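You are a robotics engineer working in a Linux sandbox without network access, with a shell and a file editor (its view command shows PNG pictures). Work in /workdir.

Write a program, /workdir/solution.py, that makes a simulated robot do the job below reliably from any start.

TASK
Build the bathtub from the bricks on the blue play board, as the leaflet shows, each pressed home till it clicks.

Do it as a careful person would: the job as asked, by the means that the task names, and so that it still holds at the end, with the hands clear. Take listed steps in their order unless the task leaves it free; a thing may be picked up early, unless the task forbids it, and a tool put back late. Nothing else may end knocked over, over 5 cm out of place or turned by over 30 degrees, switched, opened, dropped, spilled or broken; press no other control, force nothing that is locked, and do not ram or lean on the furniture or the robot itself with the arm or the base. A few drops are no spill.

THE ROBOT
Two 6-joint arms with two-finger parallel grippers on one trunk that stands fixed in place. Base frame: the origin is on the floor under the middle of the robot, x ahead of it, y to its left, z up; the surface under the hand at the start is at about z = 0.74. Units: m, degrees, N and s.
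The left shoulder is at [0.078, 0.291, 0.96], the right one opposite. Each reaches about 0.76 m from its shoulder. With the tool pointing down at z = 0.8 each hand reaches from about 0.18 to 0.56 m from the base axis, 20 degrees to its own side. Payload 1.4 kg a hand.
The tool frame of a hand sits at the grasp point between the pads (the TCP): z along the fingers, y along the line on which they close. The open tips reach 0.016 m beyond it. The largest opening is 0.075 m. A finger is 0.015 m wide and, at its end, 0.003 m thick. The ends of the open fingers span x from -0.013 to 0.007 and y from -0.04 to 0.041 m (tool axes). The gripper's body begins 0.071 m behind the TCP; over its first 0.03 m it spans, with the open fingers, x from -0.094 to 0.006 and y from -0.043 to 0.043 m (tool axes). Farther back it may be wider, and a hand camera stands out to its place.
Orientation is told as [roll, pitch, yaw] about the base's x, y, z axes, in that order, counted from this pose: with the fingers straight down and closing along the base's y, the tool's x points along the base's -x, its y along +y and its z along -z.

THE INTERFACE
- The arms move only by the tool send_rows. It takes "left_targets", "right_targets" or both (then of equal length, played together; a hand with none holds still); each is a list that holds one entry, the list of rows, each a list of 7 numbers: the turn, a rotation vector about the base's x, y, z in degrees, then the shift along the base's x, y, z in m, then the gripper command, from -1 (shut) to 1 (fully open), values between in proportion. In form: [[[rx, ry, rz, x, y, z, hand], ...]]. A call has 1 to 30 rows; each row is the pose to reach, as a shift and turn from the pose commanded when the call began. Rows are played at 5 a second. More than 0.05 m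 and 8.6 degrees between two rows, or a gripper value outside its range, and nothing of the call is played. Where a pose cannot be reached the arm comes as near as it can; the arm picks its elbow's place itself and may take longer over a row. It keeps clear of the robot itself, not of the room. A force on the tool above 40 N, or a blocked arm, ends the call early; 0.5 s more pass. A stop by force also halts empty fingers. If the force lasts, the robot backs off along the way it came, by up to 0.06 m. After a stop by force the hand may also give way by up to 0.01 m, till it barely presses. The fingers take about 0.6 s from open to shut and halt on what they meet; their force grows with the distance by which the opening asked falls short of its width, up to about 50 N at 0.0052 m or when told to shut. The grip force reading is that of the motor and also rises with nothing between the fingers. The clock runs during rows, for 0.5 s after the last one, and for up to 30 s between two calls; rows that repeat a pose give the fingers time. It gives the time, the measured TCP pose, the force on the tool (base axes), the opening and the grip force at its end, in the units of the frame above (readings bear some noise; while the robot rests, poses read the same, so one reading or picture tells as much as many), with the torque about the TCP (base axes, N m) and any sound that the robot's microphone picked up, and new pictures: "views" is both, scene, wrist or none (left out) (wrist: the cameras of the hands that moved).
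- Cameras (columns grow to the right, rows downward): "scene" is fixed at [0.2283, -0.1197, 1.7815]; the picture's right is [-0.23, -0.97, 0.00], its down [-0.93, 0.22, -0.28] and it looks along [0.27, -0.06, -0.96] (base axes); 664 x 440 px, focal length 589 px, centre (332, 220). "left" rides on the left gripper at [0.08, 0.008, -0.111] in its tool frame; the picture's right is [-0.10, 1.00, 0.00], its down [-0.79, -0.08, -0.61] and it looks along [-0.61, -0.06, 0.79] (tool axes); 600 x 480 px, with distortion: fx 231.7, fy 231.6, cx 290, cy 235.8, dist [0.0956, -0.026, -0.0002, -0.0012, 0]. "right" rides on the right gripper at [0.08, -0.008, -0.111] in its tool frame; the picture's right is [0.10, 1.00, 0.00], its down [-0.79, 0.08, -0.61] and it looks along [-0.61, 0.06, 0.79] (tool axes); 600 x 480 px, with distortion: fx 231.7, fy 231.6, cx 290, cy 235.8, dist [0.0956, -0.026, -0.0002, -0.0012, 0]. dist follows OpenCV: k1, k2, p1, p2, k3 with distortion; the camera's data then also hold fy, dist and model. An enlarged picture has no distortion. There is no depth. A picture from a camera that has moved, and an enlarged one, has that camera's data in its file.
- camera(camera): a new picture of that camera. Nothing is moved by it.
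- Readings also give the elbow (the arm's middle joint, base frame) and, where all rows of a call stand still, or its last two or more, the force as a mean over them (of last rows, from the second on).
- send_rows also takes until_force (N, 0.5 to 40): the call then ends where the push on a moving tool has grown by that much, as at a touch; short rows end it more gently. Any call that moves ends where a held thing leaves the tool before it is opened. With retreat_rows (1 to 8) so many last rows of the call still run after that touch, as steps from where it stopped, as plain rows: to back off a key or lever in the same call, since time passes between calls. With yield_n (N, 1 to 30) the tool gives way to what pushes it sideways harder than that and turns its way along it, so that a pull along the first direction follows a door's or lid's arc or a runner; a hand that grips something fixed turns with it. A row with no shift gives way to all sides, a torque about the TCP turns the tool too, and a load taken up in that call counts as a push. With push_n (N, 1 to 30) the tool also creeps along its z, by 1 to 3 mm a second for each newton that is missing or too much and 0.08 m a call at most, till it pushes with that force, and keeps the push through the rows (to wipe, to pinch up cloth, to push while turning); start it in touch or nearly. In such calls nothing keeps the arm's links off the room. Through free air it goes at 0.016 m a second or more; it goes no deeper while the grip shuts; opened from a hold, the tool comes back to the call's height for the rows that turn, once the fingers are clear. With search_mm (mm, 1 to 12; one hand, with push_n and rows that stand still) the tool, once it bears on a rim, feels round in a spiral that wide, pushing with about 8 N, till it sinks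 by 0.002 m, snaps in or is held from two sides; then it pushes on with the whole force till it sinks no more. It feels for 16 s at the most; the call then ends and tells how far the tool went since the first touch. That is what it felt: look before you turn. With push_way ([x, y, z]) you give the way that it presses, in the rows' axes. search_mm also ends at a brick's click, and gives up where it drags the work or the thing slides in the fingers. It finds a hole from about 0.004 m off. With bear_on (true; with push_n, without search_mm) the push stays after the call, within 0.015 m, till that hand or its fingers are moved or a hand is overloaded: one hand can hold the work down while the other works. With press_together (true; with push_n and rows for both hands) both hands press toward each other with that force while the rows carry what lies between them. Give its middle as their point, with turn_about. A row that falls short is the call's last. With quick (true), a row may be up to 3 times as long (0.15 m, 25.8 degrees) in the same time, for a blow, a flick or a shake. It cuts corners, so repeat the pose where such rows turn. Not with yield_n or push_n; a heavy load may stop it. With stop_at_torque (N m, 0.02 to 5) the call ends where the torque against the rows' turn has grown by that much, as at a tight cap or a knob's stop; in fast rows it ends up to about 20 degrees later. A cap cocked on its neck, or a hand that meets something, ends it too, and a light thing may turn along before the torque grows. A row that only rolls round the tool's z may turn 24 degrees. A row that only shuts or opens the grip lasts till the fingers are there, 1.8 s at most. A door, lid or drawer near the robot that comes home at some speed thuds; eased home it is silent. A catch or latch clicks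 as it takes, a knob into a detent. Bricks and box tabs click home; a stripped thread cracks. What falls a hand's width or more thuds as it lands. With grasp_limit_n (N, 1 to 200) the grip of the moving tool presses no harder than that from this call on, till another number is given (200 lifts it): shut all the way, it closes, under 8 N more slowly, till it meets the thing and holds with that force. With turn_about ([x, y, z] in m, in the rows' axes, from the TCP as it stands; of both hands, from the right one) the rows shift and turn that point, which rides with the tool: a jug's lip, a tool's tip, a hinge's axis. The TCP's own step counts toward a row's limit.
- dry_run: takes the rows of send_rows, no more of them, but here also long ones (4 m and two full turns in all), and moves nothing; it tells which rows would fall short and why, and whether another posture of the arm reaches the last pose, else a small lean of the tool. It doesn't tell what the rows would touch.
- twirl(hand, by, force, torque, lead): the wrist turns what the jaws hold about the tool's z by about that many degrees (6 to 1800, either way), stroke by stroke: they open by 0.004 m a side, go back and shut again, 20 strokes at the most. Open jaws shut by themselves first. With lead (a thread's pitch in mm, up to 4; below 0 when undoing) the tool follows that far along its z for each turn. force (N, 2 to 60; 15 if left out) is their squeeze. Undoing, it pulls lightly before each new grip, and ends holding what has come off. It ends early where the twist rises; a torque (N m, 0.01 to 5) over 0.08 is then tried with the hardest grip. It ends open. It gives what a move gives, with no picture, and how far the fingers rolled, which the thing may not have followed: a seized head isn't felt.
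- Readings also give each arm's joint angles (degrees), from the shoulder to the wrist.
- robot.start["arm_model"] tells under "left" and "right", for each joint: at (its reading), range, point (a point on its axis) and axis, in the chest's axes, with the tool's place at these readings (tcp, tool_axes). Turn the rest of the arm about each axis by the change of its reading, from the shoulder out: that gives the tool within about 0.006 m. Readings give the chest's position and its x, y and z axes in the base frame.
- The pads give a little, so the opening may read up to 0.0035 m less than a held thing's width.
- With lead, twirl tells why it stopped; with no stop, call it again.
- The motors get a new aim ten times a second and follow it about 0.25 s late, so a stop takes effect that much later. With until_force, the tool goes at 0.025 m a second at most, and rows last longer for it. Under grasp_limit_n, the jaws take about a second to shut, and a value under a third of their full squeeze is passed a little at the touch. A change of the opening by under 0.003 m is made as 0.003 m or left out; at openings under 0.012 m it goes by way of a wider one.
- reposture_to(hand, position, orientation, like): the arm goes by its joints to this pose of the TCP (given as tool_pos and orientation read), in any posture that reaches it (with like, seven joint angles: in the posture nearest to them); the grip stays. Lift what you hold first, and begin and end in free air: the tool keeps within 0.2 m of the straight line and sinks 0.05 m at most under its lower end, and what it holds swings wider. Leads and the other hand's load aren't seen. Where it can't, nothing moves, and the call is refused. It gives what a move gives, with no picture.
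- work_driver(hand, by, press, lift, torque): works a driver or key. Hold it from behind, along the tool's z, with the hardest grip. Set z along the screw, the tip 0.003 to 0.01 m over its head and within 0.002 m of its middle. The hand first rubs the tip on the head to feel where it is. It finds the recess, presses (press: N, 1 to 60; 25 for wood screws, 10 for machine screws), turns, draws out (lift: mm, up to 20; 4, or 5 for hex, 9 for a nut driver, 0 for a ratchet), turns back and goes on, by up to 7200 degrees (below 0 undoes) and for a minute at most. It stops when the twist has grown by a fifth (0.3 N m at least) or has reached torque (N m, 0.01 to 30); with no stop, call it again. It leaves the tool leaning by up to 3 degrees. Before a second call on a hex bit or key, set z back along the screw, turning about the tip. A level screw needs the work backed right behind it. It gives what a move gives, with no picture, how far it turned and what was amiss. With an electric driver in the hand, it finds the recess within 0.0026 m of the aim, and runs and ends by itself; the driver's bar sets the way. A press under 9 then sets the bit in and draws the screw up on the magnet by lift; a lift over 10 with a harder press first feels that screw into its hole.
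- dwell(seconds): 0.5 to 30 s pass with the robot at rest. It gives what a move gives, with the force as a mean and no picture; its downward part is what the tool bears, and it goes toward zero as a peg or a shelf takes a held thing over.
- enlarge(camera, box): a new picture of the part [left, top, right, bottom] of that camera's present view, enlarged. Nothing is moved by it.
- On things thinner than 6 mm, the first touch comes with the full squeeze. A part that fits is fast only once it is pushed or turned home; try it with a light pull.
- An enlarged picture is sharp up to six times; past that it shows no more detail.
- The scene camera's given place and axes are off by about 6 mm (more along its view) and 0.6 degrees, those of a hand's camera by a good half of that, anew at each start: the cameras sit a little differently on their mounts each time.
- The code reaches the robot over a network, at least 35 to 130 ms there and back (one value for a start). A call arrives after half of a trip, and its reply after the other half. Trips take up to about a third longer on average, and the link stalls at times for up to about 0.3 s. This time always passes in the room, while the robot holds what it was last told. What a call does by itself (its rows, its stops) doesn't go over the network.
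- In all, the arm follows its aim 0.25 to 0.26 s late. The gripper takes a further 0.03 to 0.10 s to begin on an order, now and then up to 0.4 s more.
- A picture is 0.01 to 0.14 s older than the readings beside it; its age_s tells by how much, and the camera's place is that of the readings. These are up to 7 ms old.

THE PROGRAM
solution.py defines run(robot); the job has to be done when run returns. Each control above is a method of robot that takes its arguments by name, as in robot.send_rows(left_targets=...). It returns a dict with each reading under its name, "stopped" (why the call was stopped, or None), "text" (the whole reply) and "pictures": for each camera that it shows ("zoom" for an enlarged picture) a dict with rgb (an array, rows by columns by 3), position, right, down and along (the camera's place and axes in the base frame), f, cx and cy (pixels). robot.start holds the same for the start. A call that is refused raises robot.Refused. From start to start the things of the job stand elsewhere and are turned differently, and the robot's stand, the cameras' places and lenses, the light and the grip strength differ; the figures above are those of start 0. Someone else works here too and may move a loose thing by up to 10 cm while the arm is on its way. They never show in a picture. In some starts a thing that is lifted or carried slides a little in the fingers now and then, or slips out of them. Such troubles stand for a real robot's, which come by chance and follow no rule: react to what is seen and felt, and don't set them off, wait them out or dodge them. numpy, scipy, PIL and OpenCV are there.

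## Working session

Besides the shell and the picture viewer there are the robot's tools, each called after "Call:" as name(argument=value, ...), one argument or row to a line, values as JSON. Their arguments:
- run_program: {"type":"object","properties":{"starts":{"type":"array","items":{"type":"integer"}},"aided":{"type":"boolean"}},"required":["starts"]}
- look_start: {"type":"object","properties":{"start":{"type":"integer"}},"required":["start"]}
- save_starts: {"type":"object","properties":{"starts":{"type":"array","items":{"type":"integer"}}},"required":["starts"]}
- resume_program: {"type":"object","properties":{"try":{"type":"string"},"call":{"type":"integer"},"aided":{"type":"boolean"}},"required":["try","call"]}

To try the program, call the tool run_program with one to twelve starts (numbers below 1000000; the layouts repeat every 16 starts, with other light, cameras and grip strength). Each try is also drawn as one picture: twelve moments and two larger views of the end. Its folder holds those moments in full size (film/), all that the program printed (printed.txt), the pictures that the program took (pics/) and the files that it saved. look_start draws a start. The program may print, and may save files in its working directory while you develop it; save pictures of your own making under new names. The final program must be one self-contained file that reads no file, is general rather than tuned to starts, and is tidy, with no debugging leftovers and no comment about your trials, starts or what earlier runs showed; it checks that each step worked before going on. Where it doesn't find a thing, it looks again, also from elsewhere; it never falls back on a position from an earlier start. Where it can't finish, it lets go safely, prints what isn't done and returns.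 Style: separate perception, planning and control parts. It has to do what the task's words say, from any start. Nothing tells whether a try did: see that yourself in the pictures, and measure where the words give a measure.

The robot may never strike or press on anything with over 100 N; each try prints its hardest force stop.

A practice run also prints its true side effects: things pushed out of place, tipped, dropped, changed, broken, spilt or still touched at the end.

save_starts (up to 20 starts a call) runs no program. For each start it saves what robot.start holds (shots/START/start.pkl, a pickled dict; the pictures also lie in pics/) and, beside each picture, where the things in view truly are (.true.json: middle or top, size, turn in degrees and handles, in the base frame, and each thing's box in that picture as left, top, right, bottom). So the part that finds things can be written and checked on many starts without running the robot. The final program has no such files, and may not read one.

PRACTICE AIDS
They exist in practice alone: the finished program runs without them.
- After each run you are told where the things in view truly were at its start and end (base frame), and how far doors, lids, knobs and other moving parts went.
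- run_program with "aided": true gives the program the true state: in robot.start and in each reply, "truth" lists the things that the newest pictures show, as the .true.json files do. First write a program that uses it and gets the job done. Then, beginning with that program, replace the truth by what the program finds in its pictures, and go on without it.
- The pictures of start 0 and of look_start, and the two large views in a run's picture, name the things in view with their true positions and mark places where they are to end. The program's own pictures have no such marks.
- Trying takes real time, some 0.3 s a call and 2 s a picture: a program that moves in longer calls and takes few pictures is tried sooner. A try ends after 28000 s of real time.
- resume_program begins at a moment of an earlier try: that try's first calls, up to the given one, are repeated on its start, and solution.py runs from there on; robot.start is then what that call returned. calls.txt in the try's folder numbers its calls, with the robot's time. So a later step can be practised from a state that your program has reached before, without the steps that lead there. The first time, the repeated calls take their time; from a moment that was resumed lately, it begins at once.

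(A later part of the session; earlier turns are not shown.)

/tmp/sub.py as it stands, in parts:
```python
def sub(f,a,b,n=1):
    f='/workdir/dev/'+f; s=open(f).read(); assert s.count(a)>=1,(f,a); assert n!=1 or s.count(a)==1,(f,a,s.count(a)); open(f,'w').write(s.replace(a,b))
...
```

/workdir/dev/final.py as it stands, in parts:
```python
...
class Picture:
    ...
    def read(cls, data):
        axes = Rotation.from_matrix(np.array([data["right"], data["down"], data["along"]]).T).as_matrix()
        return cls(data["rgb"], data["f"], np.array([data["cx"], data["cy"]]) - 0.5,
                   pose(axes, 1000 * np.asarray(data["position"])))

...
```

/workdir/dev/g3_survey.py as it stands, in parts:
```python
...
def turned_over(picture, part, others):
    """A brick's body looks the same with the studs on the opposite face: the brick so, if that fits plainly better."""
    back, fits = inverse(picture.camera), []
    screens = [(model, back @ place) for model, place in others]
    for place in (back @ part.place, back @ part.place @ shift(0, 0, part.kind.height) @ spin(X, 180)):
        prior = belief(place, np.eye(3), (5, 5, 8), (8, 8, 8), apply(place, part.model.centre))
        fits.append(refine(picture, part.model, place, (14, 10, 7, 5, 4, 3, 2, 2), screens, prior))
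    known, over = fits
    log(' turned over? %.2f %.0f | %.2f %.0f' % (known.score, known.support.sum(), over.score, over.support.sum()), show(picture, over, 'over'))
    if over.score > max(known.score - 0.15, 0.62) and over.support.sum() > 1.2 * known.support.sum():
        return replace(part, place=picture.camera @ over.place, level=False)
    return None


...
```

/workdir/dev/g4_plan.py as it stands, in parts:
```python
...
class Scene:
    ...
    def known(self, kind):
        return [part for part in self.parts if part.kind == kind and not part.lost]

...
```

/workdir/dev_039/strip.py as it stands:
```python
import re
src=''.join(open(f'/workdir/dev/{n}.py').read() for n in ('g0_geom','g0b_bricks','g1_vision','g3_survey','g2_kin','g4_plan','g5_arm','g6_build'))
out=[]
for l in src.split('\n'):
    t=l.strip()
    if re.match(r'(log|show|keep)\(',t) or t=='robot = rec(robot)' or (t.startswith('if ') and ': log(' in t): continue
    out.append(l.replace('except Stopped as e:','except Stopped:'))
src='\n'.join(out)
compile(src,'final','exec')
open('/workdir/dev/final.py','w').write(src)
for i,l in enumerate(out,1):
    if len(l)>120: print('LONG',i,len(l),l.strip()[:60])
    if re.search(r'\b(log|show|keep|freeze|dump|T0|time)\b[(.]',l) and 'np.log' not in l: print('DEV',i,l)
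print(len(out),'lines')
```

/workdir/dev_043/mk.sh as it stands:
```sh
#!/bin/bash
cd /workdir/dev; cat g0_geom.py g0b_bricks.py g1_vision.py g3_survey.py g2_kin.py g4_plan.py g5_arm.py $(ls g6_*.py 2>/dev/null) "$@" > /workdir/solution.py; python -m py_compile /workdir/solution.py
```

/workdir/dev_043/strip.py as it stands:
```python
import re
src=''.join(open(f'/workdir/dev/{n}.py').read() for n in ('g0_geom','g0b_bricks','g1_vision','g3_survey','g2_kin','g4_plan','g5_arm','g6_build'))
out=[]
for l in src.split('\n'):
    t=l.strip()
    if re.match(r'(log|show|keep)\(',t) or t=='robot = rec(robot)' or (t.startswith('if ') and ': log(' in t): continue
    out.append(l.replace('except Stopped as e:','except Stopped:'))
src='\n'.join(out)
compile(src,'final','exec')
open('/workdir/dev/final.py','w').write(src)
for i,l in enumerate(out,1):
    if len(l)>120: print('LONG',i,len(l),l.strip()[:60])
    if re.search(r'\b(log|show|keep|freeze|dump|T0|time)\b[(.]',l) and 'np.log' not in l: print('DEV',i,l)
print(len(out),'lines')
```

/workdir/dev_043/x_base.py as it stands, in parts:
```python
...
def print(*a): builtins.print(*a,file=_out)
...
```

```bash
cd /workdir; python - <<'E'
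exec(open('/tmp/sub.py').read())
sub('g3_survey.py','if over.score > max(known.score - 0.15, 0.62) and over.support.sum()','if over.score > 0.66 and over.support.sum()')
E
cat /tmp/c/sv.py; cat /tmp/c/l.py; sed -n 120,160p dev/g6_build.py
```

```text
from lib import *
import sys
m.log=lambda *a:None
st=pickle.load(open('/workdir/shots/118/start.pkl','rb'))
TOOL={s:m.inverse(m.Picture.read(st['pictures'][s]).camera)@m.read_pose(st,s) for s in ('left','right')}
def groups(run,limit=400):
    fs=sorted(glob.glob(f'/workdir/runs/{run}/pics/*_zoom.json'),key=lambda p:int(os.path.basename(p).split('_')[0]))
    ns=[int(os.path.basename(f).split('_')[0]) for f in fs]; J={n:json.load(open(f)) for n,f in zip(ns,fs)}
    out=[]; i=0
    while i+3<len(ns):
        g=ns[i:i+4]
        if g[3]-g[0]==3 and J[g[0]]['position'][2]>1.0 and J[g[0]]['along'][2]<-.9 and all(np.allclose(J[k]['position'],J[g[0]]['position'],atol=2e-3) for k in g) and (i+4==len(ns) or ns[i+4]!=g[3]+1):
            out.append(g); i+=4
        else: i+=1
    return out
def raw(run,g):
    tiles=[pic(run,n) for n in g]; c=tiles[0].camera
    side='left' if c[1,0]*0+c[0,0]*0+ (c[:3,1]@[0,1,0])<0 else 'right'
    best=None
    for s in ('left','right'):
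        masks=[m.gripper_mask(t,TOOL[s],6) for t in tiles]
        v=np.mean(np.concatenate([t.rgb[k>0].ravel() for t,k in zip(tiles,masks)]))
        if best is None or v<best[0]: best=(v,masks)
    for t,k in zip(tiles,best[1]): t.blocked=cv2.dilate(k,np.ones((15,15),np.uint8))
    return m.top_view(tiles,c)
def levelled(view,built=0,board=None):
    found=m.find_upright(view,built)
    change=m.levelling([(p.place,m.in_room_axes(f.information,view.camera),m.BOARD if board is None else board.ground(p.middle)) for p,f in found.items()],view.camera[:3,3]-[0,0,110],(8,4,4))
    view.camera=change@view.camera
    for p in found: p.place=change@p.place
    return view,list(found)
def load(run,count=5):
    path=f'/tmp/c/views/{run}.pkl'
    if not os.path.exists(path):
        os.makedirs('/tmp/c/views',exist_ok=True); vs=[]
        for g in groups(run)[:count]:
            v=raw(run,g); vs.append(dict(rgb=v.rgb,f=v.f,centre=v.centre,camera=v.camera,blocked=v.blocked))
        pickle.dump(vs,open(path,'wb'))
    out=[]
    for v in pickle.load(open(path,'rb')):
        view=m.Picture(v['rgb'],v['f'],v['centre'],v['camera']); view.blocked=v['blocked']; out.append(view)
    return out
def survey(run):
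    views=[levelled(v) for v in load(run)]; sc=m.Scene(); sc.board=m.find_board([m.board_rim(*v) for v in views]); sc.take_in(views); return sc,views
def name(p): return f'{p.kind.colour[:3]}{len(p.kind.studs)}'
if __name__=='__main__':
    for run in sys.argv[1:]:
        sc,views=survey(run)
        print(run[-3:],'missing',[str(k) for k in sc.missing],'|',' '.join(f'{name(p)}@{p.middle[0]:.0f},{p.middle[1]:.0f},{p.middle[2]:.0f} t{p.tilt:.0f} e{p.evidence:.2f};' for p in sc.parts if p.tilt>3 or p.evidence<.62),flush=True)
from sv import *
L=[]; m.log=lambda *a:L.append(a)
imgs=[]
def flip(p): return m.replace(p,place=p.place@m.shift(0,0,p.kind.height)@m.spin(m.X,180))
def case(run,n,side,kind,guess,w=75):
    p=pic(run,n); p.blocked=cv2.dilate(m.gripper_mask(p,TOOL[side],w),np.ones((15,15),np.uint8))
    best=None
    for tilt in (0,):
        r=m.find_near(p,m.Part(kind,guess,m.model_of(kind)),30,[])
    if r is None: print(n,'no true fit'); return
    s=L[-1][2]; keep=m.turned_over(p,r,[]); a=L[-1][0]
    wrong=m.find_near(p,flip(r),24,[]); ws=L[-1][2]
    back=m.turned_over(p,wrong or flip(r),[]); b=L[-1][0]; imgs.append(overlay(p,[LAST['over'][1]]))
    print(run[-3:],n,'true',s,'t%.0f'%r.tilt,a[13:],'FLIPS!' if keep else 'stays','|| wrong',ws,'accepted' if wrong else 'refused',b[13:],'mended' if back else 'NOT MENDED')
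def at(mid,zaxis,xaxis,kind):
    z=m.unit(np.array(zaxis,float)); x=m.unit(np.array(xaxis,float)-z*(z@xaxis)); return m.pose(np.c_[x,np.cross(z,x),z],np.array(mid)-z*kind.height/2)
Y=at((433,135,757),(-.22,.02,.97),(.09,1,0),m.FOOT)
for n in (81,106,131,138): case('043_start118',n,'left',m.FOOT,Y)
case('043_start118',161,'right',m.FOOT,at((389.7,-145.6,759.8),(-.98,-.18,0),(-.18,.98,0),m.FOOT))
for n in (179,182): case('043_start118',n,'right',m.FOOT,at((378,-209.5,760.6),(-.99,.17,0),(.17,.99,0),m.FOOT))
for n in (502,642,484):
    p=pic('039_start106',n); ray=p.camera[:3,:3]@p.ray(p.size/2); c=p.camera[:3,3]+ray*(750-p.camera[2,3])/ray[2]
    r=m.find_tumbled(p,m.Part(m.END,m.shift(*c-[0,0,9.6]),m.model_of(m.END)),[],(-8,8))
    if r: case('039_start106',n,'left',m.END,r.place)
mont(imgs,4,400,320)
            pivot = shift(*arm.pose[:3, 3])
            change = pivot @ pose(turn_onto(up, Z)) @ inverse(pivot)
            change = shift(0, 0, part.middle[2] - apply(change, found.middle)[2]) @ change
            arm.correct(change @ arm.pose)
            found.place, picture.camera = change @ found.place, change @ picture.camera
        log('  sight moved', found.middle - part.middle, 'yaw %.1f' % difference(found.place, part.place)[5], 'E', arm.error)
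        self.scene.relocate(part, found.place)
        return picture

    def lies_as_known(self, part):
        """Sight a part that is to be gripped; False if it is found only in another place or attitude."""
        try:
            picture = self.sight(part, 24)
            found = turned_over(picture, part, self.screens(part)) if part.tilt > 45 else None
            if found is None:
                return True
        except Setback:
            picture = self.active.picture(part.corners, 35)
            found = None if part.kind == BASE else find_tumbled(picture, part, self.screens(part), (-8, 8))
            log('TUMBLED', found and (found.middle, found.tilt, found.evidence))
            if found is None:
                raise
        loose = self.scene.loose
        loose[loose.index(part)] = at_rest(found, self.scene.board, picture.camera[:3, 3])
        return False

    def sight_held(self, picture=None, spreads=CARRIED):
        """Measure how the held part sits in the fingers; False if it is not seen there."""
        arm, held, tub = self.active, self.held, self.scene.tub
        picture = picture or arm.picture(apply(self.held_place, held.part.model.corners), 8)
        others = [(tub.model, tub.place)] if tub not in (None, held.part) else []
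        hold = find_in_fingers(picture, arm.tool_in_camera, arm.width, held, spreads, others)
        if hold is not None:
            held.hold = hold
        return hold is not None

    def grip(self, arm, part, grasp):
        """Take hold of a part; False if it turns out to lie so that the grasp does not suit it."""
        log('PICK', part.kind, arm.side, 'at', part.middle, 'tilt %.0f' % part.tilt, 'studs' * grasp.by_studs, 'tool z', (part.place @ grasp.hold)[:3, 2], 't', arm.reply['time'])
        self.travel(arm, backed_off(part.place @ grasp.hold, 40), grasp.opening)
        if not self.lies_as_known(part):
```

```bash
cd /tmp/c; cat lib.py; tail -30 s043.txt; ls /workdir/runs | tail -30; nproc
```

```text
import sys,types,json,numpy as np,cv2,os,pickle,glob
from PIL import Image
np.set_printoptions(suppress=True,linewidth=200,precision=2)
D='/workdir/dev/'
src=''.join(open(D+f).read() for f in 'g0_geom.py g0b_bricks.py g1_vision.py g3_survey.py g2_kin.py g4_plan.py g5_arm.py g6_build.py'.split())
m=types.ModuleType('sol'); sys.modules['sol']=m; exec(compile(src,'sol','exec'),m.__dict__)
import time; m.time=time; m.T0=0
LAST={}
def show(p,f,t): LAST[t]=(p,f)
m.show=show; m.log=print; m.keep=lambda *a:None
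def pic(run,n):
    p=f'/workdir/runs/{run}/pics/{n:03d}_zoom'; d=json.load(open(p+'.json')); d['rgb']=np.array(Image.open(p+'.png').convert('RGB')); return m.Picture.read(d)
def overlay(picture,fits,gamma=.7):
    img=((picture.rgb/255.)**gamma*255).astype(np.uint8)
    for fit in fits:
        px=picture.project(m.apply(fit.place,fit.rows[:,:3]))
        for p,s in zip(px,fit.support): cv2.circle(img,tuple((np.clip(p,-99,999)*16).round().astype(int).tolist()),9,(255,255,0) if s>.4 else (255,0,0),-1,cv2.LINE_AA,4)
    return img
def mont(imgs,cols=3,w=530,h=425,path='/tmp/m.jpg'):
    M=Image.new('RGB',(cols*w,((len(imgs)-1)//cols+1)*h))
    for i,a in enumerate(imgs):
        im=Image.fromarray(a); im.thumbnail((w,h)); M.paste(im,(i%cols*w,i//cols*h))
    M.save(path,quality=90)
108 missing [] | pur2@434,-534,754 t18 e0.93; yel8@424,56,754 t7 e0.91;
109 missing [] | 
110 missing [] | whi4@435,116,755 t10 e0.90; bro4@431,38,749 t11 e0.86; blu1@437,177,748 t90 e0.79;
111 missing [] | bro4@430,130,761 t9 e0.94;
112 missing [] | pur2@429,-558,753 t12 e0.90;
113 missing [] | whi4@435,71,755 t10 e0.95; whi4@433,-604,748 t90 e0.82;
114 missing [] | whi6@430,117,756 t8 e0.95; gre2@485,-501,751 t5 e0.80;
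115 missing [] | whi16@431,-321,749 t7 e0.90;
116 missing [] | whi16@430,-401,750 t7 e0.96; gre2@459,89,758 t3 e0.89;
117 missing [] | whi4@433,-455,754 t9 e0.90; whi6@430,134,748 t90 e0.83;
118 missing ['blue 2x3 plate', 'purple 1x2 brick'] | whi4@423,-61,755 t15 e0.91; bro4@607,28,757 t3 e0.89; yel8@429,125,754 t180 e0.81;
119 missing [] | gre2@461,132,751 t4 e0.86; whi4@420,32,748 t90 e0.78; gre4@426,-469,753 t11 e0.61;
038_start92
038_start93
038_start94
038_start95
039_start100
039_start101
039_start102
039_start103
039_start104
039_start105
039_start106
039_start107
039_start96
039_start97
039_start98
039_start99
041_start106
042_start106
043_start108
043_start109
043_start110
043_start111
043_start112
043_start113
043_start114
043_start115
043_start116
043_start117
043_start118
043_start119
2
```

```bash
cd /tmp/c; export OMP_NUM_THREADS=1 OPENBLAS_NUM_THREADS=1; (timeout 550 python sv.py $(ls /workdir/runs | grep ^043) > n043.txt 2>&1 &  timeout 550 python sv.py $(ls /workdir/runs | grep ^039) > n039.txt 2>&1; wait); cat n043.txt; echo; cat s039.txt; echo; cat n039.txt
```

```text
108 missing [] | pur2@434,-534,754 t18 e0.93; yel8@424,56,754 t7 e0.91;
109 missing [] | 
110 missing [] | whi4@435,116,755 t10 e0.90; bro4@431,38,749 t11 e0.86; blu1@437,177,748 t90 e0.79;
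111 missing [] | whi4@431,130,755 t9 e0.93;
112 missing [] | pur2@429,-558,753 t12 e0.90;
113 missing [] | whi4@435,71,755 t10 e0.95; whi4@433,-604,748 t90 e0.82;
114 missing [] | whi6@430,117,756 t8 e0.95; gre2@485,-501,751 t5 e0.80;
115 missing [] | whi16@431,-321,749 t7 e0.90;
116 missing [] | whi16@430,-401,750 t7 e0.96; gre2@459,89,758 t3 e0.89;
117 missing [] | whi4@433,-455,754 t9 e0.90; whi6@430,134,748 t90 e0.83;
118 missing ['blue 2x3 plate', 'purple 1x2 brick'] | whi4@423,-61,755 t15 e0.91; bro4@607,28,757 t3 e0.89; yel8@429,126,753 t9 e0.77;
119 missing [] | gre2@461,132,751 t4 e0.86; whi4@420,32,748 t90 e0.78; gre4@426,-469,753 t11 e0.61;

100 missing [] | whi16@429,-402,750 t7 e0.93;
101 missing [] | whi4@434,-457,755 t9 e0.91; whi6@430,129,748 t90 e0.81;
102 missing ['blue 2x3 plate', 'purple 1x2 brick'] | whi4@422,-62,755 t15 e0.92; yel8@376,138,750 t0 e0.61;
103 missing [] | blu1@458,207,761 t5 e0.92; gre4@428,-463,755 t21 e0.83; whi4@416,35,748 t90 e0.82; gre2@456,135,757 t4 e0.80; blu6@462,-531,743 t0 e0.52;
104 missing [] | yel8@427,108,755 t10 e0.94; blu6@433,-512,748 t12 e0.92; whi4@418,2,748 t90 e0.89;
105 missing [] | blu6@444,-531,749 t19 e0.85; gre2@427,37,754 t18 e0.83;
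106 missing [] | whi4@423,2,748 t90 e0.81;
107 missing [] | blu1@428,92,750 t3 e0.93; gre2@424,-519,754 t17 e0.85;
t96 missing [] | pur2@426,-555,753 t11 e0.89;
t97 missing [] | whi4@433,76,755 t10 e0.89; whi4@427,-603,748 t90 e0.81;
t98 missing [] | whi6@427,116,756 t8 e0.94; gre2@485,-504,751 t5 e0.78;
t99 missing [] | whi16@432,-319,749 t6 e0.90;

100 missing [] | whi16@429,-402,750 t7 e0.93;
101 missing [] | whi4@434,-457,755 t9 e0.91; whi6@430,129,748 t90 e0.81;
102 missing ['blue 2x3 plate', 'purple 1x2 brick'] | whi4@422,-62,755 t15 e0.92; yel8@430,125,754 t16 e0.90;
103 missing [] | blu1@458,207,761 t5 e0.92; gre4@428,-463,755 t21 e0.83; whi4@416,35,748 t90 e0.82; gre2@456,135,757 t4 e0.80; blu6@462,-531,743 t0 e0.52;
104 missing [] | yel8@427,108,755 t10 e0.94; blu6@433,-512,748 t12 e0.92; whi4@418,2,748 t90 e0.89;
105 missing [] | blu6@444,-531,749 t19 e0.85; gre2@427,37,754 t18 e0.83;
106 missing [] | whi4@423,2,748 t90 e0.81;
107 missing [] | blu1@428,92,750 t3 e0.93; gre2@424,-519,754 t17 e0.85;
t96 missing [] | pur2@426,-555,753 t11 e0.89;
t97 missing [] | whi4@433,76,755 t10 e0.89; whi4@427,-603,748 t90 e0.81;
t98 missing [] | whi6@427,116,756 t8 e0.94; gre2@485,-504,751 t5 e0.78;
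t99 missing [] | whi16@432,-319,749 t6 e0.90;
```

```bash
cd /tmp/c; timeout 400 python l.py 2>&1 | tail -12; cd /workdir/dev; python strip.py && cp final.py /workdir/solution.py && cp -r /workdir/dev /workdir/dev_044 && python -c "
import sys; sys.path.insert(0,'/workdir'); import solution; print('ok')"; python -m pyflakes /workdir/solution.py 2>&1 | head; grep -n "log(\|show(\|keep(\|open(" /workdir/solution.py | head
```

```text
118 81 true 0.78/0.74 t21  0.78 327 | 0.79 136 stays || wrong 0.79/0.73 accepted  0.79 136 | 0.78 327 mended
118 106 true 0.79/0.75 t21  0.78 330 | 0.79 136 stays || wrong 0.79/0.72 accepted  0.79 136 | 0.79 330 mended
118 131 true 0.79/0.78 t15  0.79 310 | 0.96 116 stays || wrong 0.96/0.94 accepted  0.96 116 | 0.79 310 mended
118 138 true 0.84/0.81 t18  0.84 361 | 0.76 161 stays || wrong 0.76/0.72 accepted  0.76 161 | 0.84 360 mended
118 161 true 0.84/0.82 t88  0.84 324 | 0.71 115 stays || wrong 0.74/0.62 accepted  0.71 115 | 0.84 324 mended
118 179 true 0.81/0.72 t88  0.81 347 | 0.69 141 stays || wrong 0.81/0.74 accepted  0.69 141 | 0.81 346 mended
118 182 true 0.81/0.72 t88  0.81 347 | 0.68 138 stays || wrong 0.69/0.59 accepted  0.67 137 | 0.81 347 mended
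106 502 true 0.90/0.88 t116  0.90 221 | 0.75 145 stays || wrong 0.75/0.71 accepted  0.75 145 | 0.90 221 mended
106 642 true 0.90/0.88 t116  0.90 218 | 0.75 137 stays || wrong 0.75/0.68 accepted  0.75 136 | 0.90 218 mended
2688 lines
ok
python3.13: No module named pyflakes
370:            small = np.log(cv2.GaussianBlur(self.smooth, (0, 0), max(0.3, 0.35 * step)))
713:    log = np.log(view.smooth)
1011:    blueness = np.log(smooth[..., 2] / smooth[..., 0])
```

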